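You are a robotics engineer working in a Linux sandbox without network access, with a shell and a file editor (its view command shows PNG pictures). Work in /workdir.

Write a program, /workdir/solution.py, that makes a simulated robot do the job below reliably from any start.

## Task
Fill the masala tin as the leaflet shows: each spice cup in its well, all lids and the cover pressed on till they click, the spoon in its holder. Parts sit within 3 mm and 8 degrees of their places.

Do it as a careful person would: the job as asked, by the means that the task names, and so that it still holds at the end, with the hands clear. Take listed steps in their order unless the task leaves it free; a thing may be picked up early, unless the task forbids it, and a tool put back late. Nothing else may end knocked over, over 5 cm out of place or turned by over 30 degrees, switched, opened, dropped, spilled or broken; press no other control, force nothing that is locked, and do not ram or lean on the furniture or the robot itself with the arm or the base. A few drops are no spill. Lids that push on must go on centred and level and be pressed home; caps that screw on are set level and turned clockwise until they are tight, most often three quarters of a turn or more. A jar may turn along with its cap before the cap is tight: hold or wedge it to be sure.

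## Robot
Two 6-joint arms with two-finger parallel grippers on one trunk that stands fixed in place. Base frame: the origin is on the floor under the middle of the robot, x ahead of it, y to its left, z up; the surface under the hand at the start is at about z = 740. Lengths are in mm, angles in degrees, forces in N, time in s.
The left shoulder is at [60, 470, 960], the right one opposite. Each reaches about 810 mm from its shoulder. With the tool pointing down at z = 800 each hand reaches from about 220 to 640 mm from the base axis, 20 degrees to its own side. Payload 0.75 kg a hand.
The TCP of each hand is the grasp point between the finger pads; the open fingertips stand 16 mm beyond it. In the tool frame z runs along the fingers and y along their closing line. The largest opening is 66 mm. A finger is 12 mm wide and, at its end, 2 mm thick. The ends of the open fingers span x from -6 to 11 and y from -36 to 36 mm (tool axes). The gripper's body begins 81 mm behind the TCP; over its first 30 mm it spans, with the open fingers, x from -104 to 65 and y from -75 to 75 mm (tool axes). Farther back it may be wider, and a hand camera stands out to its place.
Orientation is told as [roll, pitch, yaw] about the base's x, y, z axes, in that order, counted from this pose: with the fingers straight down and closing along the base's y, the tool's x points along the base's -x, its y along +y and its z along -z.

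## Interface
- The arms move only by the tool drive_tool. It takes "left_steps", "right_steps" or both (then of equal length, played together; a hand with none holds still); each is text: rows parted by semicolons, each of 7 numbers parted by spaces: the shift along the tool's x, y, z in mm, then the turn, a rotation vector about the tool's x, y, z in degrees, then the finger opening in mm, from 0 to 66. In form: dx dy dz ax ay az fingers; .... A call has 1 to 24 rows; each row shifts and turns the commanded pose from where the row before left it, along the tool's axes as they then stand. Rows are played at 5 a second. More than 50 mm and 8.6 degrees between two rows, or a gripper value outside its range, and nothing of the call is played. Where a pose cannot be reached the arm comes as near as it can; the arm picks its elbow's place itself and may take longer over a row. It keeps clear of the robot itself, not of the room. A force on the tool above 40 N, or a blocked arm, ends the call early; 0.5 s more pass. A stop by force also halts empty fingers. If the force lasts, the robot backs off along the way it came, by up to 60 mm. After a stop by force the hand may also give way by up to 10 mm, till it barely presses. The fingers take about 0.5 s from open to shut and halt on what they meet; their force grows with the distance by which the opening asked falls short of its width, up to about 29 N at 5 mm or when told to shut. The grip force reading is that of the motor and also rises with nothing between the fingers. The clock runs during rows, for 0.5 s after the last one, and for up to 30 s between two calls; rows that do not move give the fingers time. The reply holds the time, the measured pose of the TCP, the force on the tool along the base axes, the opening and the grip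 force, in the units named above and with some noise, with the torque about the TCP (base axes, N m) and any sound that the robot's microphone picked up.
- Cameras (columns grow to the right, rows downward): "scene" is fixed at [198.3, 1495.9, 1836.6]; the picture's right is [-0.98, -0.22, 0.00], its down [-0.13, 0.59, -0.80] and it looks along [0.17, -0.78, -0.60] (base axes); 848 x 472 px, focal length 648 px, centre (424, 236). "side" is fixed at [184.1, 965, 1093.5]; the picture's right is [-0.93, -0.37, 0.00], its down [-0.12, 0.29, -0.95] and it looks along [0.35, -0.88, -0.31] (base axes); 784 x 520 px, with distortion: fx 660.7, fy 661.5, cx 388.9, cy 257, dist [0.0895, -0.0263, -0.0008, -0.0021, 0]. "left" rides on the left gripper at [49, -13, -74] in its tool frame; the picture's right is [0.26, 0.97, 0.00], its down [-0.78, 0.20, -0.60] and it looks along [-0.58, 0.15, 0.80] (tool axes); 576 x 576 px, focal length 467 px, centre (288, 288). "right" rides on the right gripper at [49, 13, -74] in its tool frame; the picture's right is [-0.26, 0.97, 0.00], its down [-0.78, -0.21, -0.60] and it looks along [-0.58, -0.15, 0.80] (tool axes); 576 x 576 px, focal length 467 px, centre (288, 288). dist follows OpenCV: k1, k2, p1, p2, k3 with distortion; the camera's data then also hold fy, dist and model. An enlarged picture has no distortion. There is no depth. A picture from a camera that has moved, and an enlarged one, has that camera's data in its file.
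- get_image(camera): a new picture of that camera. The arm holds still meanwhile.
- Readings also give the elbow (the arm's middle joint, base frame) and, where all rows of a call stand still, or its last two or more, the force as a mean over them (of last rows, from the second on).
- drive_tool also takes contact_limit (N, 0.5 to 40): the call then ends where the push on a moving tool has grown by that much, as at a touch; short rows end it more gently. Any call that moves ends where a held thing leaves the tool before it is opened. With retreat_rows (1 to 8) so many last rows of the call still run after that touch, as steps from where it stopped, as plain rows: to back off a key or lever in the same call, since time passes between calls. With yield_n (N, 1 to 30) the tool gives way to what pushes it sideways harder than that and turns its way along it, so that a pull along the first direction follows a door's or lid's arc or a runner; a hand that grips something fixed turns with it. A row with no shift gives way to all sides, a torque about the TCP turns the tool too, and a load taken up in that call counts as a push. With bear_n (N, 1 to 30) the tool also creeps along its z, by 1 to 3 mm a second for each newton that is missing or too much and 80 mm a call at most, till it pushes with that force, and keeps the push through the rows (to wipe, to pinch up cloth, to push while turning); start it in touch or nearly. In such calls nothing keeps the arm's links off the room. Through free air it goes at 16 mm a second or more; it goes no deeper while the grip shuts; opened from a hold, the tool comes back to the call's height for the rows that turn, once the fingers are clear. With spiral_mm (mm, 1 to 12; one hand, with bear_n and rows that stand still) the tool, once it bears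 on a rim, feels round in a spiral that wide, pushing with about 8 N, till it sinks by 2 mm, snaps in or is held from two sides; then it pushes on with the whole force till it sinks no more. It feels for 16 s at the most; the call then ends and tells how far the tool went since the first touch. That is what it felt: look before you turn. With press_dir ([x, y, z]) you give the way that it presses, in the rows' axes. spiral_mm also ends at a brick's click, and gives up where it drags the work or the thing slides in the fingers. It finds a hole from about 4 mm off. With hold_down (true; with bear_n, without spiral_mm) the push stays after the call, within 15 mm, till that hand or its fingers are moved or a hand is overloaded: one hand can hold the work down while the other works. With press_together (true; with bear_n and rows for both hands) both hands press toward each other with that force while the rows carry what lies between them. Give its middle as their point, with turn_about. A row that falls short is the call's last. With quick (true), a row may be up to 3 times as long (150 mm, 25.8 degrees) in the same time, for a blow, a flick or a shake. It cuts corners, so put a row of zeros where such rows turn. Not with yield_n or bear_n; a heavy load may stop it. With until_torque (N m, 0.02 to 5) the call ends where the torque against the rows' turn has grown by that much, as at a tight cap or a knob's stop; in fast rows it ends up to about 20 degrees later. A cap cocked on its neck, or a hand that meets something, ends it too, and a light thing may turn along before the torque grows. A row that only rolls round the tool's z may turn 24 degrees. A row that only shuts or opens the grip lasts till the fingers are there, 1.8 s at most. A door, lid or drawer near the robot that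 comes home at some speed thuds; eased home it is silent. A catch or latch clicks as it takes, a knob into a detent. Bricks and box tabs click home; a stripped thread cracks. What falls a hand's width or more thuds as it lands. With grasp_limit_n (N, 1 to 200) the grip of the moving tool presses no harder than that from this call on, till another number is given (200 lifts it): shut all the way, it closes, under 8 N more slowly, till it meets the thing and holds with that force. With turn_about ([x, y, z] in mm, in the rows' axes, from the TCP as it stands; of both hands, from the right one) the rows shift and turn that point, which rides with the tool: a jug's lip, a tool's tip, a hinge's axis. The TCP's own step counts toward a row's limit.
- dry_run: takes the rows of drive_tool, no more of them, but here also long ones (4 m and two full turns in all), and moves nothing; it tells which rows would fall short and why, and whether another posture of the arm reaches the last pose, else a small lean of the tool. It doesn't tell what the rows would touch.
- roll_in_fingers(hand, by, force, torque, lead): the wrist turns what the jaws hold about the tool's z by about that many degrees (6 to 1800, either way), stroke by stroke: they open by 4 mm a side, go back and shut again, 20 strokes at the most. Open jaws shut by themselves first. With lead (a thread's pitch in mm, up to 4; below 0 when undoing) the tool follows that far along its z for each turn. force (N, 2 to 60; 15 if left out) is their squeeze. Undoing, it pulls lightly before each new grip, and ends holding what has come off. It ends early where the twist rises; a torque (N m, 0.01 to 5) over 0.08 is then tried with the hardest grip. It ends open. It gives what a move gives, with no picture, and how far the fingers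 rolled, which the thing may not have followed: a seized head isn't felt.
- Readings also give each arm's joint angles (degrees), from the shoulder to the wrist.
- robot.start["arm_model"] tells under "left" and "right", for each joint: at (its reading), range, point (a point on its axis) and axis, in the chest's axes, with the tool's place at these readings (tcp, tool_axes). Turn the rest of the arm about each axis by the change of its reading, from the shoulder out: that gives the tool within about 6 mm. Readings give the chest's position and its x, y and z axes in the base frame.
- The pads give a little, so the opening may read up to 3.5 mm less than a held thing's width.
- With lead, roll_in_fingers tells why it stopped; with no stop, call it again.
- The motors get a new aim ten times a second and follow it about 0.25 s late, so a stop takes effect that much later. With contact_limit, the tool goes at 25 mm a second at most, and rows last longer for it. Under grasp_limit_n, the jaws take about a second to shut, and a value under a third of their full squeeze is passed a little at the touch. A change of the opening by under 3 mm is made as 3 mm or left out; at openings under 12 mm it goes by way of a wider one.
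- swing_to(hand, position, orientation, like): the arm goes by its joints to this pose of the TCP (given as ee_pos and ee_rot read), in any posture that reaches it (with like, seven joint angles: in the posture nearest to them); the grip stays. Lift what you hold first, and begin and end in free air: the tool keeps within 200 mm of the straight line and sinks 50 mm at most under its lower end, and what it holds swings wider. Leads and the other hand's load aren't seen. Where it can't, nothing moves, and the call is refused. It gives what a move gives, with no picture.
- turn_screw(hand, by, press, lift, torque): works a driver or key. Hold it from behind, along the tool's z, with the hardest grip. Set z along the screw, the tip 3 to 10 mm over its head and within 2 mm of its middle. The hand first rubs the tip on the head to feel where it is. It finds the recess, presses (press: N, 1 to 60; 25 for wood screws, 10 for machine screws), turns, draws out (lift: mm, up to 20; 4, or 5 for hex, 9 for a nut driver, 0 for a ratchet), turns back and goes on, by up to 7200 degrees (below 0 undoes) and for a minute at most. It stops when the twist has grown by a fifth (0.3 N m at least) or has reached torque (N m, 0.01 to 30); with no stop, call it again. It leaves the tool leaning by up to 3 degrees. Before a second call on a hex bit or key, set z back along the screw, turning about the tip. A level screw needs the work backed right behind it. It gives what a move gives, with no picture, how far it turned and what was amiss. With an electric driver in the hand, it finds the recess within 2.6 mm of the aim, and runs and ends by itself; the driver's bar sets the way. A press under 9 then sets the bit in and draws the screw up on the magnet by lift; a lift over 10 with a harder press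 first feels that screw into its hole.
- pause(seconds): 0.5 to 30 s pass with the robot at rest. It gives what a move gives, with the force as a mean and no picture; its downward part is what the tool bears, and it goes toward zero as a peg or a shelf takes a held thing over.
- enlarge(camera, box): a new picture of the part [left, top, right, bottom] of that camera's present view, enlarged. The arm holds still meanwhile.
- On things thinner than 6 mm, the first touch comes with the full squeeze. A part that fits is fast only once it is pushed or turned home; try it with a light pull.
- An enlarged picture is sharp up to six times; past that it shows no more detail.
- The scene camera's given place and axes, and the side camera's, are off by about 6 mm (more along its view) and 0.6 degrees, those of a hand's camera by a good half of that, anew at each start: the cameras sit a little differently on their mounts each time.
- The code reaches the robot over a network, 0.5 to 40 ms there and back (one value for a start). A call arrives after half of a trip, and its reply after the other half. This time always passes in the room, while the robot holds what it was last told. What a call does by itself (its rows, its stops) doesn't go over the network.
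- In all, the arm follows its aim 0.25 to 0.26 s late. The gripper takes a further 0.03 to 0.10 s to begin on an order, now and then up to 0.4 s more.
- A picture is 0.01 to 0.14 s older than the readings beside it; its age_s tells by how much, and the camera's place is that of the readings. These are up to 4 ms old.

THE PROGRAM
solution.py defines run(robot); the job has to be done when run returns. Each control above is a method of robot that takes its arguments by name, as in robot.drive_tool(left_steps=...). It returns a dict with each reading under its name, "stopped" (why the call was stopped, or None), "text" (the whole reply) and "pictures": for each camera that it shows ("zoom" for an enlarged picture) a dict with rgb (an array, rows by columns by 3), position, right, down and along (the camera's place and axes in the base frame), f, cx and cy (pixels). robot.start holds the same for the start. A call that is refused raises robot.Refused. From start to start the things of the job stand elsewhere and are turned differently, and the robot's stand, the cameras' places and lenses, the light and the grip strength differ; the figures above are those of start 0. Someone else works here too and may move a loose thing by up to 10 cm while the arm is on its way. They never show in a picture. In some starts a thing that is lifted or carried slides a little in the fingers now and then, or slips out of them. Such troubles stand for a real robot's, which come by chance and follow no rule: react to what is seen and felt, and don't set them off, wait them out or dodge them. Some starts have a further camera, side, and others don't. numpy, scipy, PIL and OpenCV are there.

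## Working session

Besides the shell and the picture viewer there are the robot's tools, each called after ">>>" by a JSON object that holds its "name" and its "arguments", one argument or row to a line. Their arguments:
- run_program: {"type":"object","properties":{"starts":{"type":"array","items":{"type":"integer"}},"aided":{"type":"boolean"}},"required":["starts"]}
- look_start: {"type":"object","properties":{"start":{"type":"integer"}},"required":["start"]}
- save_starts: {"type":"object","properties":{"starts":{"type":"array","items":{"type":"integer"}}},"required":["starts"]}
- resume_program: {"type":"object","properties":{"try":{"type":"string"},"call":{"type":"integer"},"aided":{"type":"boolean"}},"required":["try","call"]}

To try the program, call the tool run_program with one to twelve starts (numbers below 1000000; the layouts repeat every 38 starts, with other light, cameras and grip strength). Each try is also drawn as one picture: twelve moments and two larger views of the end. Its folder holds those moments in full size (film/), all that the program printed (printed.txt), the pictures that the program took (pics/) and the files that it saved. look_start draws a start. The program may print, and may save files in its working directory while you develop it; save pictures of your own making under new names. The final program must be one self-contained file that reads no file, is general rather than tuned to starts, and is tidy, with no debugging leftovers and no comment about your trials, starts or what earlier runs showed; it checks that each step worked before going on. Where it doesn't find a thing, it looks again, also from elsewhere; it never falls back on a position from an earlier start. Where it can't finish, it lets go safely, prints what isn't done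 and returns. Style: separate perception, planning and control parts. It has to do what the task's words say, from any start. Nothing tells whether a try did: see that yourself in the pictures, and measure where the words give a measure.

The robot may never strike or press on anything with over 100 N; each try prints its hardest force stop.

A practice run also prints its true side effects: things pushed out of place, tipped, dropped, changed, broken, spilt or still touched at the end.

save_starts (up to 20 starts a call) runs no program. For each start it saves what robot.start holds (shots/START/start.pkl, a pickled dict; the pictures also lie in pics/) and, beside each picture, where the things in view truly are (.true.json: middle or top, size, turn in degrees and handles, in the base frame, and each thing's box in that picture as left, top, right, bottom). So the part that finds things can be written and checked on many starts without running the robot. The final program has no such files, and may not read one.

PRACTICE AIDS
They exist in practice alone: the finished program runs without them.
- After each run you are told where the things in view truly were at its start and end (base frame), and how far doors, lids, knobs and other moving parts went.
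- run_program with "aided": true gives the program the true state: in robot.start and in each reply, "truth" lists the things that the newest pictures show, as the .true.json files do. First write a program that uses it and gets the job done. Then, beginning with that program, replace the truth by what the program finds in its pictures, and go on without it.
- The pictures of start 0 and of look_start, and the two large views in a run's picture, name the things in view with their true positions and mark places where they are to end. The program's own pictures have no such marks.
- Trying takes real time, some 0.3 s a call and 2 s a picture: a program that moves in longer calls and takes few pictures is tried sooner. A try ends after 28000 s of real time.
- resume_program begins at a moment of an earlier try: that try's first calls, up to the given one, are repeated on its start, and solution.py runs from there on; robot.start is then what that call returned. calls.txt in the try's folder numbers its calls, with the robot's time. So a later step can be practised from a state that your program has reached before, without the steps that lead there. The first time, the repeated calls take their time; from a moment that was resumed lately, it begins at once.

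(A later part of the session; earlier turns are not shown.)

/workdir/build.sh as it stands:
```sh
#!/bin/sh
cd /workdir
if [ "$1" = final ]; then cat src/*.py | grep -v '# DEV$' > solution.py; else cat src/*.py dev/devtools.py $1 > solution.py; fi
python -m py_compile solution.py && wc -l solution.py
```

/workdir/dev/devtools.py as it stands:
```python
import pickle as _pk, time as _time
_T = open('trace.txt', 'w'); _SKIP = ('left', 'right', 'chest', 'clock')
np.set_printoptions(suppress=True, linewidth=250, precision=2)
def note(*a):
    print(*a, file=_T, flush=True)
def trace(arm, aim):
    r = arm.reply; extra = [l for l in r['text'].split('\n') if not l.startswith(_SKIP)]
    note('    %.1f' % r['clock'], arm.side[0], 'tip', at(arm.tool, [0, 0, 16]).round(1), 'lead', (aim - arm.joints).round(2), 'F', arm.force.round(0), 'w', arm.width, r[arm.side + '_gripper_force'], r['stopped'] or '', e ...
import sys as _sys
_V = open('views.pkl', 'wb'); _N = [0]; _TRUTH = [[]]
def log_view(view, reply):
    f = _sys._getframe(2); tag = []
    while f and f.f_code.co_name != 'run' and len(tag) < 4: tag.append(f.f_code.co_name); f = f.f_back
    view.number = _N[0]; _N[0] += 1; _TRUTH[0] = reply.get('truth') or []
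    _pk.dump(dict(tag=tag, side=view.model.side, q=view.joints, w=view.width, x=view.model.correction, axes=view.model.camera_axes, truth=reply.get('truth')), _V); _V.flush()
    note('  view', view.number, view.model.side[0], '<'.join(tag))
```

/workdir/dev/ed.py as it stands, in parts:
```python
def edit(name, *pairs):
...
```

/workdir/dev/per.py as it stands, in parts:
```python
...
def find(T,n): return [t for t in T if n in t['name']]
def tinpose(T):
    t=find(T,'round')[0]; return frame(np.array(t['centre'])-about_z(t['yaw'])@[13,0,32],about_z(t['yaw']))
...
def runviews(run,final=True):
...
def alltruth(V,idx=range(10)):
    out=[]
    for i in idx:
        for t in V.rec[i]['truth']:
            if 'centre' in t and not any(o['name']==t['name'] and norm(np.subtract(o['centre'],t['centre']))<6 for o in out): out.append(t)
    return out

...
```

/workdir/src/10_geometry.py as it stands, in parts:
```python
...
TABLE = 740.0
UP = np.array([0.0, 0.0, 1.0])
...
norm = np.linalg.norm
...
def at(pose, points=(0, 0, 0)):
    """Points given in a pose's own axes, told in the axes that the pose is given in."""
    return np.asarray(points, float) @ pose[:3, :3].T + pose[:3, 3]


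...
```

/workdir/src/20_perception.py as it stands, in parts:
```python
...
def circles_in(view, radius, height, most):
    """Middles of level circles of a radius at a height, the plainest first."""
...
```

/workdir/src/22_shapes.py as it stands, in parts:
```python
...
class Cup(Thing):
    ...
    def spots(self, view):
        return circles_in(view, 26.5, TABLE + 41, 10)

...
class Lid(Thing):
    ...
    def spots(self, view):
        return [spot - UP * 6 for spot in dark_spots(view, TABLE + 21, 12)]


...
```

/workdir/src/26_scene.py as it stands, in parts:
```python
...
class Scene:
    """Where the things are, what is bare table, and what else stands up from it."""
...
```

```bash
cd /workdir && cat dev/per.py dev/lib.py dev/ed.py; ls dev runs shots | head -150; du -sh runs shots; df -h /workdir | tail -1
```

```text
from lib import *
import glob,time
for f in sorted(glob.glob('/workdir/src/[123]*.py')): exec(compile(open(f).read(),f,'exec'))
AX={'left':turn([-31.16,-23.98,72.43]),'right':turn([-25.68,-33.36,100.8])}
X76=np.array([-4.54, 1.7, 1.2, -0.06, -0.05, 0.17, -0.38, 0.35, -0.35, 1.78, -0.89, -1.71, 3.34, -2.12, -5.63, -0.13, -0.21, -0.09])
def draw(view,shape=None,pose=None,im=None,k=1,col=(0,255,0),mask=False,gain=1):
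    if im is None:
        im=np.clip(255*(view.rgb/255.)**(1/gain),0,255).astype('uint8')
        if mask: im[cv2.Canny(view.open*255,50,100)>0]=(255,0,255)
        im=cv2.resize(im,None,fx=k,fy=k,interpolation=cv2.INTER_CUBIC)
    if shape is not None:
        for u in view.project(at(pose,shape(at(inverse(pose)@view.pose))[:,:3])): cv2.circle(im,tuple(int(v) for v in np.clip(((u+.5)*k-.5)*16,-9e4,9e4)),16,col,-1,cv2.LINE_AA,4)
    return im
def crop(im,view,p,half,k=1,size=300):
    u=(view.project(p)+.5)*k; h=view.focal*half/norm(p-at(view.pose))*k; s=size/2/h
    return cv2.warpAffine(im,np.array([[s,0,size/2-u[0]*s],[0,s,size/2-u[1]*s]]),(size,size),flags=cv2.INTER_LINEAR)
def label(im,t):
    cv2.putText(im,t,(3,14),0,.45,(0,0,0),3); cv2.putText(im,t,(3,14),0,.45,(255,255,0),1); return im
def find(T,n): return [t for t in T if n in t['name']]
def tinpose(T):
    t=find(T,'round')[0]; return frame(np.array(t['centre'])-about_z(t['yaw'])@[13,0,32],about_z(t['yaw']))
def refine(items,x0,sig,reaches=(8,4,2,1.5)):
    """items: list of (view, f) with f(x)->outline in world axes (fixed count)"""
    x0=np.array(x0,float); x=x0.copy(); sig=np.array(sig,float)
    for tol in reaches:
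        M=[]
        for v,f in items:
            o=f(x); u=v.project(o[:,:3]); n=unit((v.project(o[:,:3]+.01*o[:,3:6])-u)[:,::-1]*[-1,1]); r=int(tol*2)+3
            pl,st=edges_across(v,u,n,o[:,6].astype(int),r); w=st[:,r]*v.shows(u)*(np.abs(pl[:,r])<tol*1.5)*(o[:,7] if o.shape[1]>7 else 1); M.append((u+n*pl[:,r,None],n,w))
        def res(x): return np.concatenate([np.sum((v.project(f(x)[:,:3])-e)*n,1)*w for (v,f),(e,n,w) in zip(items,M)]+[(x-x0)/sig*.3])
        r=least_squares(res,x,loss='cauchy',f_scale=tol/2.5,max_nfev=12,diff_step=None); x=r.x
    w=np.concatenate([m[2] for m in M]); print('  matched %.2f rms %.2f'%((w>0).mean(),np.sqrt(np.sum(r.fun[:len(w)]**2)/np.sum(w**2))))
    return x
def world(o,pose): return np.c_[at(pose,o[:,:3]),o[:,3:6]@pose[:3,:3].T,o[:,6:]]
def eye_in(v,pose): return at(inverse(pose)@v.pose)
def note(*a): print(*a)
def runviews(run,final=True):
    d=glob.glob('/workdir/runs/'+run)[0]; f=open(d+'/views.pkl','rb'); R=[]
    while True:
        try: R.append(pickle.load(f))
        except Exception: break
    P=[p for p in sorted(glob.glob(d+'/pics/*.png'),key=lambda p:int(os.path.basename(p).split('_')[0])) if '/000_' not in p]; last={r['side']:r['x'] for r in R}
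    class Lazy:
        rec=R
        def __len__(s): return len(R)
        def __getitem__(s,i):
            r=R[i]; v=View(dict(rgb=rd(P[i]),f=466.6,cx=288,cy=288),r['q'],r['w'],ArmModel(r['side'],r['axes'],last[r['side']] if final else r['x'])); v.truth=r['truth']; v.tag=r['tag']; v.number=i; return v
    return Lazy()
RUNS=[3,4,5,8,10,11,21,24,25,28,34,36]
def alltruth(V,idx=range(10)):
    out=[]
    for i in idx:
        for t in V.rec[i]['truth']:
            if 'centre' in t and not any(o['name']==t['name'] and norm(np.subtract(o['centre'],t['centre']))<6 for o in out): out.append(t)
    return out

import re
def section(run,start,end='====='):
    t=open('/workdir/runs/%s/trace.txt'%run).read(); i=t.index(start); j=t.find(end,i+len(start)); return t[i:j if j>0 else None]
def viewnos(text,tag=''): return [int(n) for n in re.findall(r'view (\d+) . '+tag,text)]
def vecs(line): return [np.array(x.replace(',',' ').split(),float) for x in re.findall(r'\[([-\d., e]+)\]',line)]
import json,pickle,numpy as np,cv2
def load(s): return pickle.load(open(f'/workdir/shots/{s}/start.pkl','rb'))
def truth(s):
    out=[]
    import os
    for c in ['scene','side','left','right']:
        p=f'/workdir/shots/{s}/pics/000_{c}.true.json'
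        if not os.path.exists(p): continue
        for t in json.load(open(p))['things']:
            if not any(o['name']==t['name'] and o.get('centre')==t.get('centre') for o in out): out.append(t)
    return out
def save(name,rgb): cv2.imwrite('/workdir/dev/v/'+name,rgb[...,::-1] if rgb.ndim==3 else rgb)
def montage(ims,cols,size=None):
    if size: ims=[cv2.resize(i,size,interpolation=cv2.INTER_AREA) for i in ims]
    while len(ims)%cols: ims.append(np.zeros_like(ims[0]))
    return np.vstack([np.hstack(ims[i:i+cols]) for i in range(0,len(ims),cols)])
def proj(c,p):
    d=np.asarray(p,float)-c['position']; z=d@c['along']
    x=(d@c['right'])/z; y=(d@c['down'])/z
    if 'dist' in c:
        k1,k2,p1,p2,k3=c['dist']; r=x*x+y*y; k=1+k1*r+k2*r*r+k3*r**3
        x,y=x*k+2*p1*x*y+p2*(r+2*x*x), y*k+p1*(r+2*y*y)+2*p2*x*y
    return np.stack([c['cx']+c['f']*x, c['cy']+c.get('fy',c['f'])*y],-1)
import glob
def pics(run,pat='*'): return [f for f in sorted(glob.glob(f'/workdir/runs/{run}*/pics/{pat}.png')) if '/000_' not in f]
def rd(f): return cv2.imread(f)[...,::-1].copy()
def ortho(c,z=745,x0=200,x1=900,y0=-650,y1=650,res=2.0):
    X,Y=np.meshgrid(np.arange(x1,x0,-res),np.arange(y1,y0,-res),indexing='ij')
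    u=proj(c,np.stack([X,Y,X*0+z],-1)).astype('float32')
    return cv2.remap(c['rgb'],u[...,0],u[...,1],cv2.INTER_CUBIC)
np.set_printoptions(suppress=True,linewidth=200,precision=2)
def cam(f):
    c={k:(np.array(v) if isinstance(v,list) else v) for k,v in json.load(open(f[:-4]+'.json')).items()}; c['rgb']=rd(f); return c
def plane(c,o,a,b,ra,rb,res,grid=10,gain=1):
    A,B=np.meshgrid(np.arange(*ra,res),np.arange(*rb,res))
    u=proj(c,np.array(o)+A[...,None]*a+B[...,None]*b).astype('float32')-.5
    im=cv2.remap(c['rgb'],u[...,0],u[...,1],cv2.INTER_CUBIC); im=np.clip(im*float(gain),0,255).astype('uint8'); ov=im.copy()
    for v in np.arange(np.ceil(ra[0]/grid)*grid,ra[1],grid):
        x=int(round((v-ra[0])/res)); cv2.line(ov,(x,0),(x,9999),(0,255,255) if v else (255,0,0),1); cv2.putText(im,'%d'%v,(x+2,12),0,.35,(255,255,0))
    for v in np.arange(np.ceil(rb[0]/grid)*grid,rb[1],grid):
        y=int(round((v-rb[0])/res)); cv2.line(ov,(0,y),(9999,y),(0,255,255) if v else (255,0,0),1); cv2.putText(im,'%d'%v,(2,y-2),0,.35,(255,255,0))
    return cv2.addWeighted(im,.75,ov,.25,0)
def plot(xs,ys,size=(330,300),title='',cols=None,line=False):
    W,H=size; im=np.full((H,W,3),255,'uint8'); xs=np.asarray(xs,float); ys=np.asarray(ys,float)
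    x0,x1,y0,y1=xs.min(),xs.max(),ys.min(),ys.max(); x1+=1e-9; y1+=1e-9
    X=lambda v:int(20+(v-x0)/(x1-x0)*(W-40)); Y=lambda v:int(H-20-(v-y0)/(y1-y0)*(H-40))
    cv2.line(im,(X(0),0),(X(0),H),(200,200,200)); cv2.line(im,(0,Y(0)),(W,Y(0)),(200,200,200)); cv2.rectangle(im,(0,0),(W-1,H-1),(0,0,0))
    pal=[(255,0,0),(0,160,0),(0,0,255),(0,0,0),(255,0,255),(0,200,200)]
    for i,(a,b) in enumerate(zip(xs,ys)):
        cv2.circle(im,(X(a),Y(b)),2,pal[(cols[i] if cols is not None else 0)%6],-1)
        if line and i: cv2.line(im,(X(xs[i-1]),Y(ys[i-1])),(X(a),Y(b)),(150,150,150))
    cv2.putText(im,title,(30,12),0,.4,(0,0,0)); cv2.putText(im,'%.2f'%y1,(2,24),0,.35,(0,0,0)); cv2.putText(im,'%.2f'%y0,(2,H-22),0,.35,(0,0,0)); cv2.putText(im,'%.2f'%x0,(20,H-4),0,.35,(0,0,0)); cv2.putText(im,'%.2f'%x1,(W-45,H-4),0,.35,(0,0,0))
    return im
import os
if os.path.exists("/workdir/dev/v/z.png"): os.remove("/workdir/dev/v/z.png")
def edit(name, *pairs):
    import glob
    p = glob.glob('/workdir/src/%s*' % name)[0]; s = open(p).read()
    for a, b in zip(pairs[::2], pairs[1::2]):
        if isinstance(a, tuple):
            i = s.index(a[0]); j = s.index(a[1], i + len(a[0])) if a[1] else len(s); assert s.count(a[0]) == 1, a
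            s = s[:i] + b + s[j:]
        else:
            assert s.count(a) == 1, (s.count(a), a)
            s = s.replace(a, b)
    open(p, 'w').write(s)
dev:
calib1.pkl
calib1.py
calib2.py
calib3.py
cups.pkl
devtools.py
ed.py
exp2.py
exp3.py
exp_common.py
id1.py
id2.py
kin.py
lib.py
lids.pkl
per.py
scene10.pkl
scene11.pkl
scene21.pkl
scene24.pkl
scene25.pkl
scene28.pkl
scene3.pkl
scene34.pkl
scene36.pkl
scene4.pkl
scene5.pkl
scene8.pkl
t.py
t2.py
tin1.py
tinC.pkl
v

runs:
002_start1
004_start0
005_start0
006_start0
006_start38
006_start76
007_start76
008_start76
009_start76
010_start76
011_start1
012_start10
012_start11
012_start21
012_start24
012_start25
012_start28
012_start3
012_start34
012_start36
012_start4
012_start5
012_start8
013_start10
013_start3
013_start36
014_start36
015_start10
015_start3
015_start36
016_start10
016_start36
017_start10
018_start0
018_start1
018_start2
018_start3
018_start4
018_start5
018_start6
018_start7
018_start8
018_start9

shots:
0
1
10
11
12
13
14
15
16
17
18
19
2
20
21
22
23
24
25
26
27
28
29
3
30
31
32
33
34
35
36
37
38
39
4
5
6
7
8
9
1.7G	runs
248M	shots
/dev/vda        252G  3.4G   78G   5% /
```

```bash
cd /workdir/dev && python - <<'E'
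from ed import edit
edit('22', "    least_support = 0.46\n    tubes = [(0, 11, 14)]", "    least_support = 0.53\n    tubes = [(0, 11, 14)]",
 "        return [spot - UP * 6 for spot in dark_spots(view, TABLE + 21, 12)]",
 "        return distinct([spot - UP * 6 for spot in dark_spots(view, TABLE + 21, 20)]\n                        + circles_in(view, self.radius, TABLE + 15, 12))")
edit('20', "(shade > 0.2) & shown", "(shade > 0.1) & shown",
 "def dark_spots(view", '''def distinct(spots):
    return [spot for i, spot in enumerate(spots) if all(norm(spot - other) > 6 for other in spots[:i])]


def dark_spots(view''')
E
cat > t.py <<'E'
from per import *
import sys
def note(*a): pass
for run in ['018_start%d'%i for i in range(10)][int(sys.argv[1])::2]:
    V=runviews(run); views=[V[i] for i in range(10)]; T=alltruth(V)
    sc=Scene(); sc.tin.pose=tinpose(T); t=time.time()
    ok=sc.find(sc.lids,views)
    tl=[np.array(t_['centre']) for t_ in T if 'lid' in t_['name']]
    print(run,ok,len(tl),round(time.time()-t),[round(min(norm((at(l.pose)-c)[:2]) for c in tl)) for l in sc.lids if l.pose is not None],flush=True)
    t=time.time(); ok=sc.find([sc.spoon],views); print('   spoon',ok,round(time.time()-t),ok and (at(sc.spoon.pose)-find(T,'spoon')[0]['centre']).round(),[t['name'] for t in find(T,'spoon')])
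E
(OMP_NUM_THREADS=1 python t.py 0 > /tmp/a0 2>&1 & OMP_NUM_THREADS=1 python t.py 1 > /tmp/a1 2>&1; wait; cat /tmp/a0 /tmp/a1)
```

```text
  find lid 24 [505. 246. 757.]
  find lid 19 [513. 330. 757.]
  find lid 15 [ 348. -141.  755.]
  find lid 9 [ 288. -388.  758.]
  find lid 7 [ 300. -276.  758.]
  find lid 6 [607. 396. 755.]
  find lid 3 [739. 301. 751.]
018_start0 True 7 17 [6, 7, 5, 5, 4, 8, 6]
  find spoon 3 [585. 225. 809.]
   spoon True 9 [ 4. -5. 22.] ['brass spice spoon']
  find lid 22 [494. 246. 756.]
  find lid 16 [ 334. -171.  758.]
  find lid 12 [ 305. -354.  759.]
  find lid 10 [621. 423. 754.]
  find lid 7 [505. 506. 748.]
  find lid 5 [ 335. -439.  753.]
  find lid 3 [732. 343. 751.]
018_start2 True 7 16 [4, 7, 5, 5, 4, 8, 5]
  find spoon 4 [584. 233. 809.]
   spoon True 9 [ 3.  3. 22.] ['brass spice spoon']
  find lid 29 [ 453. -158.  757.]
  find lid 23 [538. 438. 755.]
  find lid 20 [670. 360. 755.]
  find lid 18 [644. 443. 754.]
  find lid 15 [ 438. -240.  758.]
  find lid 8 [ 407. -322.  757.]
  find lid 4 [617. 257. 756.]
018_start4 True 7 17 [9, 14, 14, 15, 9, 8, 13]
  find spoon 3 [691. 275. 811.]
   spoon True 9 [10. -5. 24.] ['brass spice spoon']
  find lid 23 [503. 316. 758.]
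  find lid 19 [ 307. -184.  759.]
  find lid 15 [500. 169. 754.]
  find lid 9 [ 309. -284.  760.]
  find lid 6 [ 317. -406.  759.]
  find lid 4 [703. 420. 751.]
  find lid 2 [681. 324. 750.]
018_start6 True 7 16 [7, 8, 7, 8, 11, 7, 8]
  find spoon 3 [587. 231. 809.]
   spoon True 9 [ 6.  1. 22.] ['brass spice spoon']
  find lid 22 [555. 124. 755.]
  find lid 19 [640. 295. 755.]
  find lid 16 [ 361. -274.  756.]
  find lid 13 [640. 209. 755.]
  find lid 9 [ 364. -393.  757.]
  find lid 7 [ 367. -485.  756.]
  find lid 6 [384. 384. 749.]
018_start8 True 7 16 [10, 10, 5, 11, 6, 6, 9]
  find spoon 4 [636. 124. 811.]
   spoon True 8 [ 5. -6. 24.] ['brass spice spoon']
  find lid 26 [496. 256. 759.]
  find lid 20 [ 326. -262.  757.]
  find lid 18 [488. 134. 756.]
  find lid 14 [ 288. -478.  757.]
  find lid 12 [ 318. -388.  759.]
  find lid 10 [573. 216. 756.]
  find lid 6 [685. 291. 752.]
018_start1 True 7 15 [9, 7, 10, 4, 5, 8, 8]
  find spoon 3 [570. 133. 812.]
   spoon True 9 [-11.   3.  25.] ['brass spice spoon']
  find lid 22 [500. 312. 757.]
  find lid 18 [418. -97. 755.]
  find lid 13 [607. 451. 754.]
  find lid 9 [ 318. -227.  757.]
  find lid 8 [ 322. -333.  758.]
  find lid 6 [737. 327. 753.]
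  find lid 3 [526. 552. 748.]
018_start3 True 7 19 [2, 3, 2, 2, 4, 7, 4]
  find spoon 3 [581. 278. 811.]
   spoon True 9 [-0. -2. 24.] ['brass spice spoon']
  find lid 22 [502. 270. 756.]
  find lid 17 [ 294. -293.  755.]
  find lid 15 [529. 191. 755.]
  find lid 10 [ 343. -207.  757.]
  find lid 7 [ 338. -407.  758.]
  find lid 5 [285. 280. 753.]
  find lid 3 [734. 257. 751.]
018_start5 True 7 16 [7, 9, 8, 8, 9, 6, 9]
  find spoon 4 [586. 185. 808.]
   spoon True 8 [ 5.  5. 21.] ['brass spice spoon']
  find lid 23 [502. 235. 756.]
  find lid 17 [501. 320. 756.]
  find lid 13 [ 309. -211.  758.]
  find lid 11 [ 323. -289.  758.]
  find lid 9 [ 329. -407.  759.]
  find lid 7 [615. 410. 754.]
  find lid 5 [707. 298. 750.]
018_start7 True 7 16 [6, 6, 8, 11, 11, 8, 7]
  find spoon 4 [584. 235. 809.]
   spoon True 9 [ 3.  5. 22.] ['brass spice spoon']
  find lid 25 [500. 350. 755.]
  find lid 21 [498. 230. 756.]
  find lid 15 [620. 293. 754.]
  find lid 12 [ 331. -209.  757.]
  find lid 8 [ 299. -434.  755.]
  find lid 6 [ 303. -350.  758.]
  find lid 4 [715. 302. 751.]
018_start9 True 7 16 [1, 1, 2, 1, 1, 2, 2]
  find spoon 4 [580. 230. 808.]
   spoon True 8 [-1. -0. 21.] ['brass spice spoon']
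```

```bash
cd /workdir && ./build.sh
```

```text
1627 solution.py
```

>>> {"name": "run_program", "arguments": {
  "starts": [1,4,12,13,14,15,16,17],
  "aided": true
}}

```text
start 1: the program crashed; ended at 747 s after 545 calls; force stops 0; side effects: db spoon is still touched; db spoon does not stay where it was left; picture: runs/019_start1/film.png
truly, at the start (base frame, mm): round spice tin middle [497.0, -63.0, 772.0], turned -99.0 degrees; cardamom cup middle [335.0, 397.0, 758.0], turned 7.0 degrees; turmeric cup middle [283.0, 123.0, 765.0], turned -16.0 degrees; chilli cup middle [555.0, 360.0, 763.0], turned -151.0 degrees; rock salt cup middle [452.0, 395.0, 758.0], turned -94.0 degrees; mustard seed cup middle [413.0, 130.0, 766.0], turned -90.0 degrees; rose petal cup middle [392.0, 226.0, 766.0], turned -96.0 degrees; cumin cup middle [300.0, 256.0, 766.0], turned 98.0 degrees; brass spice spoon middle [581.0, 130.0, 787.0], turned -90.0 degrees; clear cup lid middle [505.0, 255.0, 759.0], turned 5.0 degrees; clear cup lid middle [497.0, 130.0, 759.0], turned 90.0 degrees; clear cup lid middle [693.0, 291.0, 751.0], turned 53.0 degrees; clear cup lid middle [581.0, 215.0, 759.0], turned 90.0 degrees; clear cup lid middle [333.0, -263.0, 759.0], turned -119.0 degrees; clear cup lid middle [323.0, -388.0, 759.0], turned 93.0 degrees; clear cup lid middle [292.0, -477.0, 759.0], turned -18.0 degrees
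truly, at the end (base frame, mm): round spice tin middle [349.0, -40.0, 772.0], turned -100.0 degrees; cardamom cup middle [352.0, -27.0, 762.0], turned 34.0 degrees; turmeric cup middle [373.0, -84.0, 762.0], turned -149.0 degrees; chilli cup middle [412.0, -37.0, 762.0], turned 70.0 degrees; rock salt cup middle [390.0, 21.0, 762.0], turned 54.0 degrees; mustard seed cup middle [330.0, 30.0, 762.0], turned -173.0 degrees; rose petal cup middle [291.0, -17.0, 762.0], turned -124.0 degrees; cumin cup middle [312.0, -75.0, 762.0], turned -139.0 degrees; brass spice spoon middle [332.0, -140.0, 822.0], turned -99.0 degrees; clear cup lid middle [352.0, -27.0, 785.0], turned -63.0 degrees; clear cup lid middle [330.0, 31.0, 785.0], turned 31.0 degrees; clear cup lid middle [412.0, -37.0, 785.0], turned 36.0 degrees; clear cup lid middle [390.0, 21.0, 785.0], turned 76.0 degrees; clear cup lid middle [312.0, -75.0, 785.0], turned -103.0 degrees; clear cup lid middle [373.0, -84.0, 785.0], turned -172.0 degrees; clear cup lid middle [291.0, -17.0, 785.0], turned -26.0 degrees
_run_code
  File "solution.py", line 1608, in run
    step()
    ~~~~^^
  File "solution.py", line 1593, in fill
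    self.install(scene.spoon)
    ~~~~~~~~~~~~^^^^^^^^^^^^^
  File "solution.py", line 1580, in install
    self.persist(self.try_to_install, thing, self.tin.seat(thing, well))
    ~~~~~~~~~~~~^^^^^^^^^^^^^^^^^^^^^^^^^^^^^^^^^^^^^^^^^^^^^^^^^^^^^^^^
  File "solution.py", line 1571, in persist
    return step(*arguments)
  File "solution.py", line 1546, in try_to_install
    self.set_down(arm, seat)
    ~~~~~~~~~~~~~^^^^^^^^^^^
  File "solution.py", line 1475, in set_down
    self.hover(arm, seat, handling.entry + 5)
    ~~~~~~~~~~^^^^^^^^^^^^^^^^^^^^^^^^^^^^^^^
  File "solution.py", line 1455, in hover
    arm.line(shifted(goal, UP * max(-off[2], 0)))
    ~~~~~~~~^^^^^^^^^^^^^^^^^^^^^^^^^^^^^^^^^^^^^
  File "solution.py", line 1157, in line
    self.follow(self.model.joints(np.array([blend(start, goal, t) for t in parts])), **options)
    ~~~~~~~~~~~^^^^^^^^^^^^^^^^^^^^^^^^^^^^^^^^^^^^^^^^^^^^^^^^^^^^^^^^^^^^^^^^^^^^^^^^^^^^^^^^
  File "solution.py", line 1145, in follow
    aims.append(joints + self.lead(joints, way))
                         ~~~~~~~~~^^^^^^^^^^^^^
  File "solution.py", line 1135, in lead
    lever = self.model.jacobian(joints, (10, 0, -130))[2]
            ~~~~~~~~~~~~~~~~~~~^^^^^^^^^^^^^^^^^^^^^^^
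  File "solution.py", line 184, in jacobian
    return 10 * np.c_[(moved - tool)[:, :3] @ [*point, 1], turn_vector(moved[:, :3, :3] @ tool[:3, :3].T)].T
                                                           ~~~~~~~~~~~^^^^^^^^^^^^^^^^^^^^^^^^^^^^^^^^^^^
  File "solution.py", line 45, in turn_vector
    return Rotation.from_matrix(matrix).as_rotvec(degrees=True)
           ~~~~~~~~~~~~~~~~~~~~^^^^^^^^
  File "scipy/spatial/transform/_rotation.pyx", line 1159, in scipy.spatial.transform._rotation.Rotation.from_matrix
    u, s, vh = gufunc(a, signature=signature)
               ~~~~~~^^^^^^^^^^^^^^^^^^^^^^^^
    raise LinAlgError("SVD did not converge")
numpy.linalg.LinAlgError: SVD did not converge

start 4: the program ran to its end; ended at 650 s after 499 calls; force stops 0; side effects: none; picture: runs/019_start4/film.png
truly, at the start (base frame, mm): round spice tin middle [572.0, 44.0, 772.0], turned -88.0 degrees; cardamom cup middle [513.0, 365.0, 766.0], turned -90.0 degrees; turmeric cup middle [429.0, 238.0, 766.0], turned -91.0 degrees; chilli cup middle [524.0, 548.0, 758.0], turned 153.0 degrees; rock salt cup middle [437.0, 502.0, 765.0], turned 107.0 degrees; mustard seed cup middle [513.0, 280.0, 766.0], turned -90.0 degrees; rose petal cup middle [429.0, 365.0, 766.0], turned -90.0 degrees; cumin cup middle [658.0, 550.0, 758.0], turned 9.0 degrees; brass spice spoon middle [681.0, 280.0, 787.0], turned -90.0 degrees; clear cup lid middle [525.0, 442.0, 759.0], turned 10.0 degrees; clear cup lid middle [605.0, 263.0, 759.0], turned 89.0 degrees; clear cup lid middle [630.0, 448.0, 759.0], turned -91.0 degrees; clear cup lid middle [657.0, 365.0, 759.0], turned 60.0 degrees; clear cup lid middle [445.0, -152.0, 759.0], turned 74.0 degrees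; clear cup lid middle [431.0, -234.0, 759.0], turned 93.0 degrees; clear cup lid middle [401.0, -316.0, 759.0], turned 121.0 degrees
truly, at the end (base frame, mm): round spice tin middle [444.0, 25.0, 772.0], turned -85.0 degrees; cardamom cup middle [443.0, 38.0, 762.0], turned -125.0 degrees; turmeric cup middle [479.0, -13.0, 762.0], turned 148.0 degrees; chilli cup middle [505.0, 43.0, 762.0], turned 52.0 degrees; rock salt cup middle [469.0, 94.0, 762.0], turned -140.0 degrees; mustard seed cup middle [407.0, 89.0, 762.0], turned 165.0 degrees; rose petal cup middle [381.0, 33.0, 762.0], turned -126.0 degrees; cumin cup middle [417.0, -19.0, 762.0], turned -81.0 degrees; brass spice spoon middle [453.0, -78.0, 787.0], turned -84.0 degrees; clear cup lid middle [469.0, 94.0, 785.0], turned -32.0 degrees; clear cup lid middle [443.0, 38.0, 785.0], turned 38.0 degrees; clear cup lid middle [407.0, 89.0, 785.0], turned -66.0 degrees; clear cup lid middle [505.0, 43.0, 785.0], turned 42.0 degrees; clear cup lid middle [381.0, 33.0, 785.0], turned -20.0 degrees; clear cup lid middle [417.0, -19.0, 785.0], turned 27.0 degrees; clear cup lid middle [479.0, -13.0, 785.0], turned -8.0 degrees
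The tin is filled and closed.

start 12: the program crashed; ended at 199 s after 122 calls; force stops 0; side effects: db rock is still touched; picture: runs/019_start12/film.png
truly, at the start (base frame, mm): round spice tin middle [471.0, -85.0, 772.0], turned -91.0 degrees; cardamom cup middle [413.0, 215.0, 766.0], turned -90.0 degrees; turmeric cup middle [282.0, 112.0, 764.0], turned 141.0 degrees; chilli cup middle [409.0, 298.0, 766.0], turned -23.0 degrees; rock salt cup middle [317.0, 337.0, 766.0], turned -99.0 degrees; mustard seed cup middle [413.0, 130.0, 766.0], turned -90.0 degrees; rose petal cup middle [507.0, 403.0, 758.0], turned 145.0 degrees; cumin cup middle [334.0, 206.0, 766.0], turned 22.0 degrees; brass spice spoon middle [581.0, 130.0, 787.0], turned -90.0 degrees; clear cup lid middle [497.0, 215.0, 759.0], turned 90.0 degrees; clear cup lid middle [497.0, 130.0, 759.0], turned 90.0 degrees; clear cup lid middle [718.0, 265.0, 751.0], turned -171.0 degrees; clear cup lid middle [596.0, 211.0, 759.0], turned 28.0 degrees; clear cup lid middle [464.0, -240.0, 758.0], turned 177.0 degrees; clear cup lid middle [365.0, -385.0, 759.0], turned 96.0 degrees; clear cup lid middle [286.0, -333.0, 758.0], turned 92.0 degrees
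truly, at the end (base frame, mm): round spice tin middle [498.0, -91.0, 772.0], turned -106.0 degrees; cardamom cup middle [502.0, -79.0, 762.0], turned -6.0 degrees; turmeric cup middle [282.0, 112.0, 764.0], turned 141.0 degrees; chilli cup middle [409.0, 298.0, 766.0], turned -23.0 degrees; rock salt cup middle [545.0, -27.0, 810.0], turned -66.0 degrees; mustard seed cup middle [413.0, 130.0, 766.0], turned -90.0 degrees; rose petal cup middle [507.0, 403.0, 758.0], turned 145.0 degrees; cumin cup middle [334.0, 206.0, 766.0], turned 22.0 degrees; brass spice spoon middle [581.0, 130.0, 787.0], turned -90.0 degrees; clear cup lid middle [497.0, 215.0, 759.0], turned 90.0 degrees; clear cup lid middle [497.0, 130.0, 759.0], turned 90.0 degrees; clear cup lid middle [718.0, 265.0, 751.0], turned -171.0 degrees; clear cup lid middle [596.0, 211.0, 759.0], turned 28.0 degrees; clear cup lid middle [464.0, -240.0, 758.0], turned 177.0 degrees; clear cup lid middle [365.0, -385.0, 759.0], turned 96.0 degrees; clear cup lid middle [286.0, -333.0, 758.0], turned 92.0 degrees
 in _run_code
  File "solution.py", line 1608, in run
    step()
    ~~~~^^
  File "solution.py", line 1586, in fill
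    self.install(cup, well)
    ~~~~~~~~~~~~^^^^^^^^^^^
  File "solution.py", line 1580, in install
    self.persist(self.try_to_install, thing, self.tin.seat(thing, well))
    ~~~~~~~~~~~~^^^^^^^^^^^^^^^^^^^^^^^^^^^^^^^^^^^^^^^^^^^^^^^^^^^^^^^^
  File "solution.py", line 1571, in persist
    return step(*arguments)
  File "solution.py", line 1546, in try_to_install
    self.set_down(arm, seat)
    ~~~~~~~~~~~~~^^^^^^^^^^^
  File "solution.py", line 1475, in set_down
    self.hover(arm, seat, handling.entry + 5)
    ~~~~~~~~~~^^^^^^^^^^^^^^^^^^^^^^^^^^^^^^^
  File "solution.py", line 1455, in hover
    arm.line(shifted(goal, UP * max(-off[2], 0)))
    ~~~~~~~~^^^^^^^^^^^^^^^^^^^^^^^^^^^^^^^^^^^^^
  File "solution.py", line 1157, in line
    self.follow(self.model.joints(np.array([blend(start, goal, t) for t in parts])), **options)
    ~~~~~~~~~~~^^^^^^^^^^^^^^^^^^^^^^^^^^^^^^^^^^^^^^^^^^^^^^^^^^^^^^^^^^^^^^^^^^^^^^^^^^^^^^^^
  File "solution.py", line 1145, in follow
    aims.append(joints + self.lead(joints, way))
                         ~~~~~~~~~^^^^^^^^^^^^^
  File "solution.py", line 1135, in lead
    lever = self.model.jacobian(joints, (10, 0, -130))[2]
            ~~~~~~~~~~~~~~~~~~~^^^^^^^^^^^^^^^^^^^^^^^
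  File "solution.py", line 184, in jacobian
    return 10 * np.c_[(moved - tool)[:, :3] @ [*point, 1], turn_vector(moved[:, :3, :3] @ tool[:3, :3].T)].T
                                                           ~~~~~~~~~~~^^^^^^^^^^^^^^^^^^^^^^^^^^^^^^^^^^^
  File "solution.py", line 45, in turn_vector
    return Rotation.from_matrix(matrix).as_rotvec(degrees=True)
           ~~~~~~~~~~~~~~~~~~~~^^^^^^^^
  File "scipy/spatial/transform/_rotation.pyx", line 1159, in scipy.spatial.transform._rotation.Rotation.from_matrix
    u, s, vh = gufunc(a, signature=signature)
               ~~~~~~^^^^^^^^^^^^^^^^^^^^^^^^
    raise LinAlgError("SVD did not converge")
numpy.linalg.LinAlgError: SVD did not converge

start 13: the program ran to its end; ended at 631 s after 481 calls; force stops 0; side effects: none; picture: runs/019_start13/film.png
truly, at the start (base frame, mm): round spice tin middle [471.0, -1.0, 772.0], turned -89.0 degrees; cardamom cup middle [450.0, 496.0, 758.0], turned 53.0 degrees; turmeric cup middle [314.0, 168.0, 763.0], turned 115.0 degrees; chilli cup middle [390.0, 315.0, 766.0], turned -16.0 degrees; rock salt cup middle [329.0, 400.0, 766.0], turned -90.0 degrees; mustard seed cup middle [413.0, 230.0, 766.0], turned -90.0 degrees; rose petal cup middle [305.0, 309.0, 766.0], turned 158.0 degrees; cumin cup middle [584.0, 507.0, 758.0], turned 79.0 degrees; brass spice spoon middle [581.0, 230.0, 787.0], turned -90.0 degrees; clear cup lid middle [497.0, 315.0, 759.0], turned 90.0 degrees; clear cup lid middle [498.0, 187.0, 759.0], turned -166.0 degrees; clear cup lid middle [705.0, 389.0, 751.0], turned -14.0 degrees; clear cup lid middle [616.0, 293.0, 759.0], turned -121.0 degrees; clear cup lid middle [309.0, -146.0, 759.0], turned -56.0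 degrees; clear cup lid middle [299.0, -270.0, 759.0], turned -174.0 degrees; clear cup lid middle [315.0, -429.0, 755.0], turned -74.0 degrees
truly, at the end (base frame, mm): round spice tin middle [355.0, 11.0, 772.0], turned -89.0 degrees; cardamom cup middle [354.0, 24.0, 762.0], turned -63.0 degrees; turmeric cup middle [387.0, -29.0, 762.0], turned -65.0 degrees; chilli cup middle [416.0, 25.0, 762.0], turned -104.0 degrees; rock salt cup middle [384.0, 77.0, 762.0], turned 153.0 degrees; mustard seed cup middle [323.0, 76.0, 762.0], turned 171.0 degrees; rose petal cup middle [294.0, 22.0, 762.0], turned 153.0 degrees; cumin cup middle [325.0, -29.0, 762.0], turned -15.0 degrees; brass spice spoon middle [357.0, -92.0, 787.0], turned -87.0 degrees; clear cup lid middle [323.0, 76.0, 785.0], turned 20.0 degrees; clear cup lid middle [384.0, 77.0, 785.0], turned -165.0 degrees; clear cup lid middle [416.0, 25.0, 785.0], turned -35.0 degrees; clear cup lid middle [354.0, 24.0, 785.0], turned -178.0 degrees; clear cup lid middle [325.0, -29.0, 785.0], turned -64.0 degrees; clear cup lid middle [294.0, 22.0, 785.0], turned 143.0 degrees; clear cup lid middle [387.0, -29.0, 785.0], turned 88.0 degrees
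The tin is filled and closed.

start 14: the program ran to its end; ended at 656 s after 445 calls; force stops 0; side effects: none; picture: runs/019_start14/film.png
truly, at the start (base frame, mm): round spice tin middle [497.0, 34.0, 772.0], turned -83.0 degrees; cardamom cup middle [305.0, 454.0, 764.0], turned 12.0 degrees; turmeric cup middle [305.0, 222.0, 766.0], turned -141.0 degrees; chilli cup middle [478.0, 496.0, 758.0], turned -84.0 degrees; rock salt cup middle [329.0, 320.0, 766.0], turned 71.0 degrees; mustard seed cup middle [413.0, 230.0, 766.0], turned -90.0 degrees; rose petal cup middle [394.0, 506.0, 758.0], turned 63.0 degrees; cumin cup middle [584.0, 496.0, 758.0], turned -6.0 degrees; brass spice spoon middle [581.0, 230.0, 787.0], turned -90.0 degrees; clear cup lid middle [416.0, 371.0, 759.0], turned -123.0 degrees; clear cup lid middle [497.0, 230.0, 759.0], turned 90.0 degrees; clear cup lid middle [589.0, 296.0, 759.0], turned -97.0 degrees; clear cup lid middle [733.0, 331.0, 751.0], turned 135.0 degrees; clear cup lid middle [279.0, -186.0, 756.0], turned -47.0 degrees; clear cup lid middle [286.0, -309.0, 758.0], turned -96.0 degrees; clear cup lid middle [288.0, -433.0, 751.0], turned 0.0 degrees
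truly, at the end (base frame, mm): round spice tin middle [348.0, 35.0, 772.0], turned -83.0 degrees; cardamom cup middle [347.0, 49.0, 762.0], turned -69.0 degrees; turmeric cup middle [383.0, 0.0, 762.0], turned -23.0 degrees; chilli cup middle [408.0, 56.0, 762.0], turned 150.0 degrees; rock salt cup middle [370.0, 105.0, 762.0], turned -47.0 degrees; mustard seed cup middle [310.0, 98.0, 762.0], turned 117.0 degrees; rose petal cup middle [286.0, 40.0, 762.0], turned -12.0 degrees; cumin cup middle [322.0, -9.0, 762.0], turned 116.0 degrees; brass spice spoon middle [581.0, 230.0, 787.0], turned -90.0 degrees; clear cup lid middle [416.0, 371.0, 759.0], turned -123.0 degrees; clear cup lid middle [347.0, 49.0, 785.0], turned 37.0 degrees; clear cup lid middle [370.0, 105.0, 785.0], turned -96.0 degrees; clear cup lid middle [408.0, 56.0, 785.0], turned 129.0 degrees; clear cup lid middle [279.0, -186.0, 756.0], turned -47.0 degrees; clear cup lid middle [286.0, -309.0, 758.0], turned -96.0 degrees; clear cup lid middle [288.0, -433.0, 751.0], turned 0.0 degrees
setback: the left arm was stopped: stopped in row 6 (left hand): the held thing left the tool; the commanded pose is now the measured one
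setback: the fingers do not hold the lid
setback: the fingers do not hold the lid
setback: the fingers do not hold the lid
setback: the lid is no longer under the hand
setback: the lid had been moved
Giving up: the lid had been moved
Not done: lid, lid, lid, lid, cover, spoon

start 15: the program ran to its end; ended at 697 s after 527 calls; force stops 0; side effects: none; picture: runs/019_start15/film.png
truly, at the start (base frame, mm): round spice tin middle [522.0, -14.0, 772.0], turned 6.0 degrees; cardamom cup middle [585.0, 498.0, 758.0], turned 36.0 degrees; turmeric cup middle [297.0, 217.0, 766.0], turned 156.0 degrees; chilli cup middle [493.0, 429.0, 766.0], turned 132.0 degrees; rock salt cup middle [330.0, 305.0, 766.0], turned -150.0 degrees; mustard seed cup middle [413.0, 230.0, 766.0], turned -90.0 degrees; rose petal cup middle [387.0, 495.0, 758.0], turned 57.0 degrees; cumin cup middle [413.0, 314.0, 766.0], turned 101.0 degrees; brass spice spoon middle [581.0, 230.0, 787.0], turned -90.0 degrees; clear cup lid middle [497.0, 315.0, 759.0], turned 90.0 degrees; clear cup lid middle [487.0, 172.0, 756.0], turned 6.0 degrees; clear cup lid middle [581.0, 400.0, 759.0], turned 90.0 degrees; clear cup lid middle [718.0, 296.0, 751.0], turned 92.0 degrees; clear cup lid middle [314.0, -167.0, 759.0], turned 45.0 degrees; clear cup lid middle [295.0, -341.0, 759.0], turned -44.0 degrees; clear cup lid middle [315.0, -439.0, 751.0], turned -58.0 degrees
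truly, at the end (base frame, mm): round spice tin middle [351.0, 26.0, 772.0], turned 5.0 degrees; cardamom cup middle [339.0, 24.0, 762.0], turned -82.0 degrees; turmeric cup middle [389.0, 61.0, 762.0], turned 79.0 degrees; chilli cup middle [333.0, 85.0, 762.0], turned 79.0 degrees; rock salt cup middle [282.0, 50.0, 762.0], turned -178.0 degrees; mustard seed cup middle [288.0, -12.0, 762.0], turned -149.0 degrees; rose petal cup middle [345.0, -37.0, 762.0], turned -135.0 degrees; cumin cup middle [394.0, -2.0, 762.0], turned -32.0 degrees; brass spice spoon middle [453.0, 35.0, 787.0], turned 5.0 degrees; clear cup lid middle [333.0, 85.0, 785.0], turned 76.0 degrees; clear cup lid middle [345.0, -37.0, 785.0], turned 166.0 degrees; clear cup lid middle [288.0, -12.0, 785.0], turned -5.0 degrees; clear cup lid middle [339.0, 24.0, 785.0], turned 17.0 degrees; clear cup lid middle [282.0, 50.0, 785.0], turned -3.0 degrees; clear cup lid middle [394.0, -2.0, 785.0], turned 70.0 degrees; clear cup lid middle [389.0, 61.0, 785.0], turned 180.0 degrees
The tin is filled and closed.

start 16: the program ran to its end; ended at 935 s after 689 calls; force stops 0; side effects: none; picture: runs/019_start16/film.png
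truly, at the start (base frame, mm): round spice tin middle [527.0, 0.0, 772.0], turned -101.0 degrees; cardamom cup middle [413.0, 315.0, 766.0], turned -90.0 degrees; turmeric cup middle [297.0, 193.0, 766.0], turned -4.0 degrees; chilli cup middle [449.0, 489.0, 758.0], turned 51.0 degrees; rock salt cup middle [297.0, 464.0, 763.0], turned 8.0 degrees; mustard seed cup middle [413.0, 230.0, 766.0], turned -90.0 degrees; rose petal cup middle [493.0, 393.0, 766.0], turned -11.0 degrees; cumin cup middle [318.0, 356.0, 766.0], turned 136.0 degrees; brass spice spoon middle [581.0, 230.0, 787.0], turned -90.0 degrees; clear cup lid middle [497.0, 315.0, 759.0], turned 90.0 degrees; clear cup lid middle [494.0, 182.0, 759.0], turned 164.0 degrees; clear cup lid middle [581.0, 400.0, 759.0], turned 90.0 degrees; clear cup lid middle [740.0, 340.0, 751.0], turned 5.0 degrees; clear cup lid middle [286.0, -156.0, 758.0], turned -147.0 degrees; clear cup lid middle [348.0, -285.0, 759.0], turned 91.0 degrees; clear cup lid middle [424.0, -429.0, 752.0], turned -12.0 degrees
truly, at the end (base frame, mm): round spice tin middle [349.0, 12.0, 772.0], turned -101.0 degrees; cardamom cup middle [352.0, 24.0, 762.0], turned -84.0 degrees; turmeric cup middle [372.0, -33.0, 762.0], turned -142.0 degrees; chilli cup middle [412.0, 14.0, 762.0], turned -94.0 degrees; rock salt cup middle [391.0, 71.0, 762.0], turned 180.0 degrees; mustard seed cup middle [330.0, 83.0, 762.0], turned 106.0 degrees; rose petal cup middle [291.0, 36.0, 762.0], turned -70.0 degrees; cumin cup middle [311.0, -22.0, 762.0], turned -159.0 degrees; brass spice spoon middle [325.0, -115.0, 744.0], turned 78.0 degrees; clear cup lid middle [352.0, 24.0, 785.0], turned 86.0 degrees; clear cup lid middle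 [391.0, 71.0, 785.0], turned 128.0 degrees; clear cup lid middle [330.0, 83.0, 785.0], turned 81.0 degrees; clear cup lid middle [412.0, 14.0, 785.0], turned -11.0 degrees; clear cup lid middle [291.0, 36.0, 785.0], turned -173.0 degrees; clear cup lid middle [372.0, -33.0, 785.0], turned 164.0 degrees; clear cup lid middle [311.0, -22.0, 785.0], turned -35.0 degrees
setback: the left arm was stopped: stopped in row 4 (left hand): the held thing left the tool; the commanded pose is now the measured one
setback: the spoon had been moved
setback: the spoon had been moved
setback: the spoon had been moved
setback: the spoon had been moved
setback: the spoon had been moved
Giving up: the spoon had been moved
The tin is filled and closed.

start 17: the program crashed; ended at 642 s after 490 calls; force stops 0; side effects: db spoon is still touched; picture: runs/019_start17/film.png
truly, at the start (base frame, mm): round spice tin middle [455.0, -84.0, 772.0], turned -106.0 degrees; cardamom cup middle [496.0, 216.0, 766.0], turned -55.0 degrees; turmeric cup middle [329.0, 130.0, 766.0], turned -90.0 degrees; chilli cup middle [393.0, 378.0, 758.0], turned -127.0 degrees; rock salt cup middle [300.0, 374.0, 758.0], turned 171.0 degrees; mustard seed cup middle [413.0, 130.0, 766.0], turned -90.0 degrees; rose petal cup middle [329.0, 215.0, 766.0], turned -90.0 degrees; cumin cup middle [413.0, 300.0, 766.0], turned -90.0 degrees; brass spice spoon middle [581.0, 130.0, 787.0], turned -90.0 degrees; clear cup lid middle [522.0, 388.0, 751.0], turned 76.0 degrees; clear cup lid middle [497.0, 130.0, 759.0], turned 90.0 degrees; clear cup lid middle [628.0, 316.0, 757.0], turned 178.0 degrees; clear cup lid middle [614.0, 210.0, 759.0], turned 155.0 degrees; clear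 cup lid middle [329.0, -290.0, 759.0], turned 90.0 degrees; clear cup lid middle [545.0, -533.0, 751.0], turned 104.0 degrees; clear cup lid middle [306.0, -457.0, 759.0], turned 87.0 degrees
truly, at the end (base frame, mm): round spice tin middle [352.0, -34.0, 772.0], turned -106.0 degrees; cardamom cup middle [355.0, -21.0, 762.0], turned -81.0 degrees; turmeric cup middle [370.0, -81.0, 762.0], turned 105.0 degrees; chilli cup middle [415.0, -39.0, 762.0], turned 71.0 degrees; rock salt cup middle [400.0, 21.0, 762.0], turned 31.0 degrees; mustard seed cup middle [341.0, 38.0, 762.0], turned 144.0 degrees; rose petal cup middle [298.0, -4.0, 762.0], turned -70.0 degrees; cumin cup middle [312.0, -64.0, 762.0], turned -123.0 degrees; brass spice spoon middle [323.0, -129.0, 821.0], turned -105.0 degrees; clear cup lid middle [400.0, 21.0, 785.0], turned -27.0 degrees; clear cup lid middle [341.0, 38.0, 785.0], turned 5.0 degrees; clear cup lid middle [415.0, -39.0, 785.0], turned 145.0 degrees; clear cup lid middle [355.0, -21.0, 785.0], turned 94.0 degrees; clear cup lid middle [370.0, -81.0, 785.0], turned 154.0 degrees; clear cup lid middle [312.0, -64.0, 785.0], turned 177.0 degrees; clear cup lid middle [298.0, -4.0, 785.0], turned 71.0 degrees
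s_main
  File "<frozen runpy>", line 88, in _run_code
  File "solution.py", line 1608, in run
    step()
    ~~~~^^
  File "solution.py", line 1593, in fill
    self.install(scene.spoon)
    ~~~~~~~~~~~~^^^^^^^^^^^^^
  File "solution.py", line 1580, in install
    self.persist(self.try_to_install, thing, self.tin.seat(thing, well))
    ~~~~~~~~~~~~^^^^^^^^^^^^^^^^^^^^^^^^^^^^^^^^^^^^^^^^^^^^^^^^^^^^^^^^
  File "solution.py", line 1571, in persist
    return step(*arguments)
  File "solution.py", line 1546, in try_to_install
    self.set_down(arm, seat)
    ~~~~~~~~~~~~~^^^^^^^^^^^
  File "solution.py", line 1475, in set_down
    self.hover(arm, seat, handling.entry + 5)
    ~~~~~~~~~~^^^^^^^^^^^^^^^^^^^^^^^^^^^^^^^
  File "solution.py", line 1456, in hover
    arm.line(goal, step=10)
    ~~~~~~~~^^^^^^^^^^^^^^^
  File "solution.py", line 1157, in line
    self.follow(self.model.joints(np.array([blend(start, goal, t) for t in parts])), **options)
    ~~~~~~~~~~~^^^^^^^^^^^^^^^^^^^^^^^^^^^^^^^^^^^^^^^^^^^^^^^^^^^^^^^^^^^^^^^^^^^^^^^^^^^^^^^^
  File "solution.py", line 1145, in follow
    aims.append(joints + self.lead(joints, way))
                         ~~~~~~~~~^^^^^^^^^^^^^
  File "solution.py", line 1135, in lead
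    lever = self.model.jacobian(joints, (10, 0, -130))[2]
            ~~~~~~~~~~~~~~~~~~~^^^^^^^^^^^^^^^^^^^^^^^
  File "solution.py", line 184, in jacobian
    return 10 * np.c_[(moved - tool)[:, :3] @ [*point, 1], turn_vector(moved[:, :3, :3] @ tool[:3, :3].T)].T
                                                           ~~~~~~~~~~~^^^^^^^^^^^^^^^^^^^^^^^^^^^^^^^^^^^
  File "solution.py", line 45, in turn_vector
    return Rotation.from_matrix(matrix).as_rotvec(degrees=True)
           ~~~~~~~~~~~~~~~~~~~~^^^^^^^^
  File "scipy/spatial/transform/_rotation.pyx", line 1159, in scipy.spatial.transform._rotation.Rotation.from_matrix
    u, s, vh = gufunc(a, signature=signature)
               ~~~~~~^^^^^^^^^^^^^^^^^^^^^^^^
    raise LinAlgError("SVD did not converge")
numpy.linalg.LinAlgError: SVD did not converge
```

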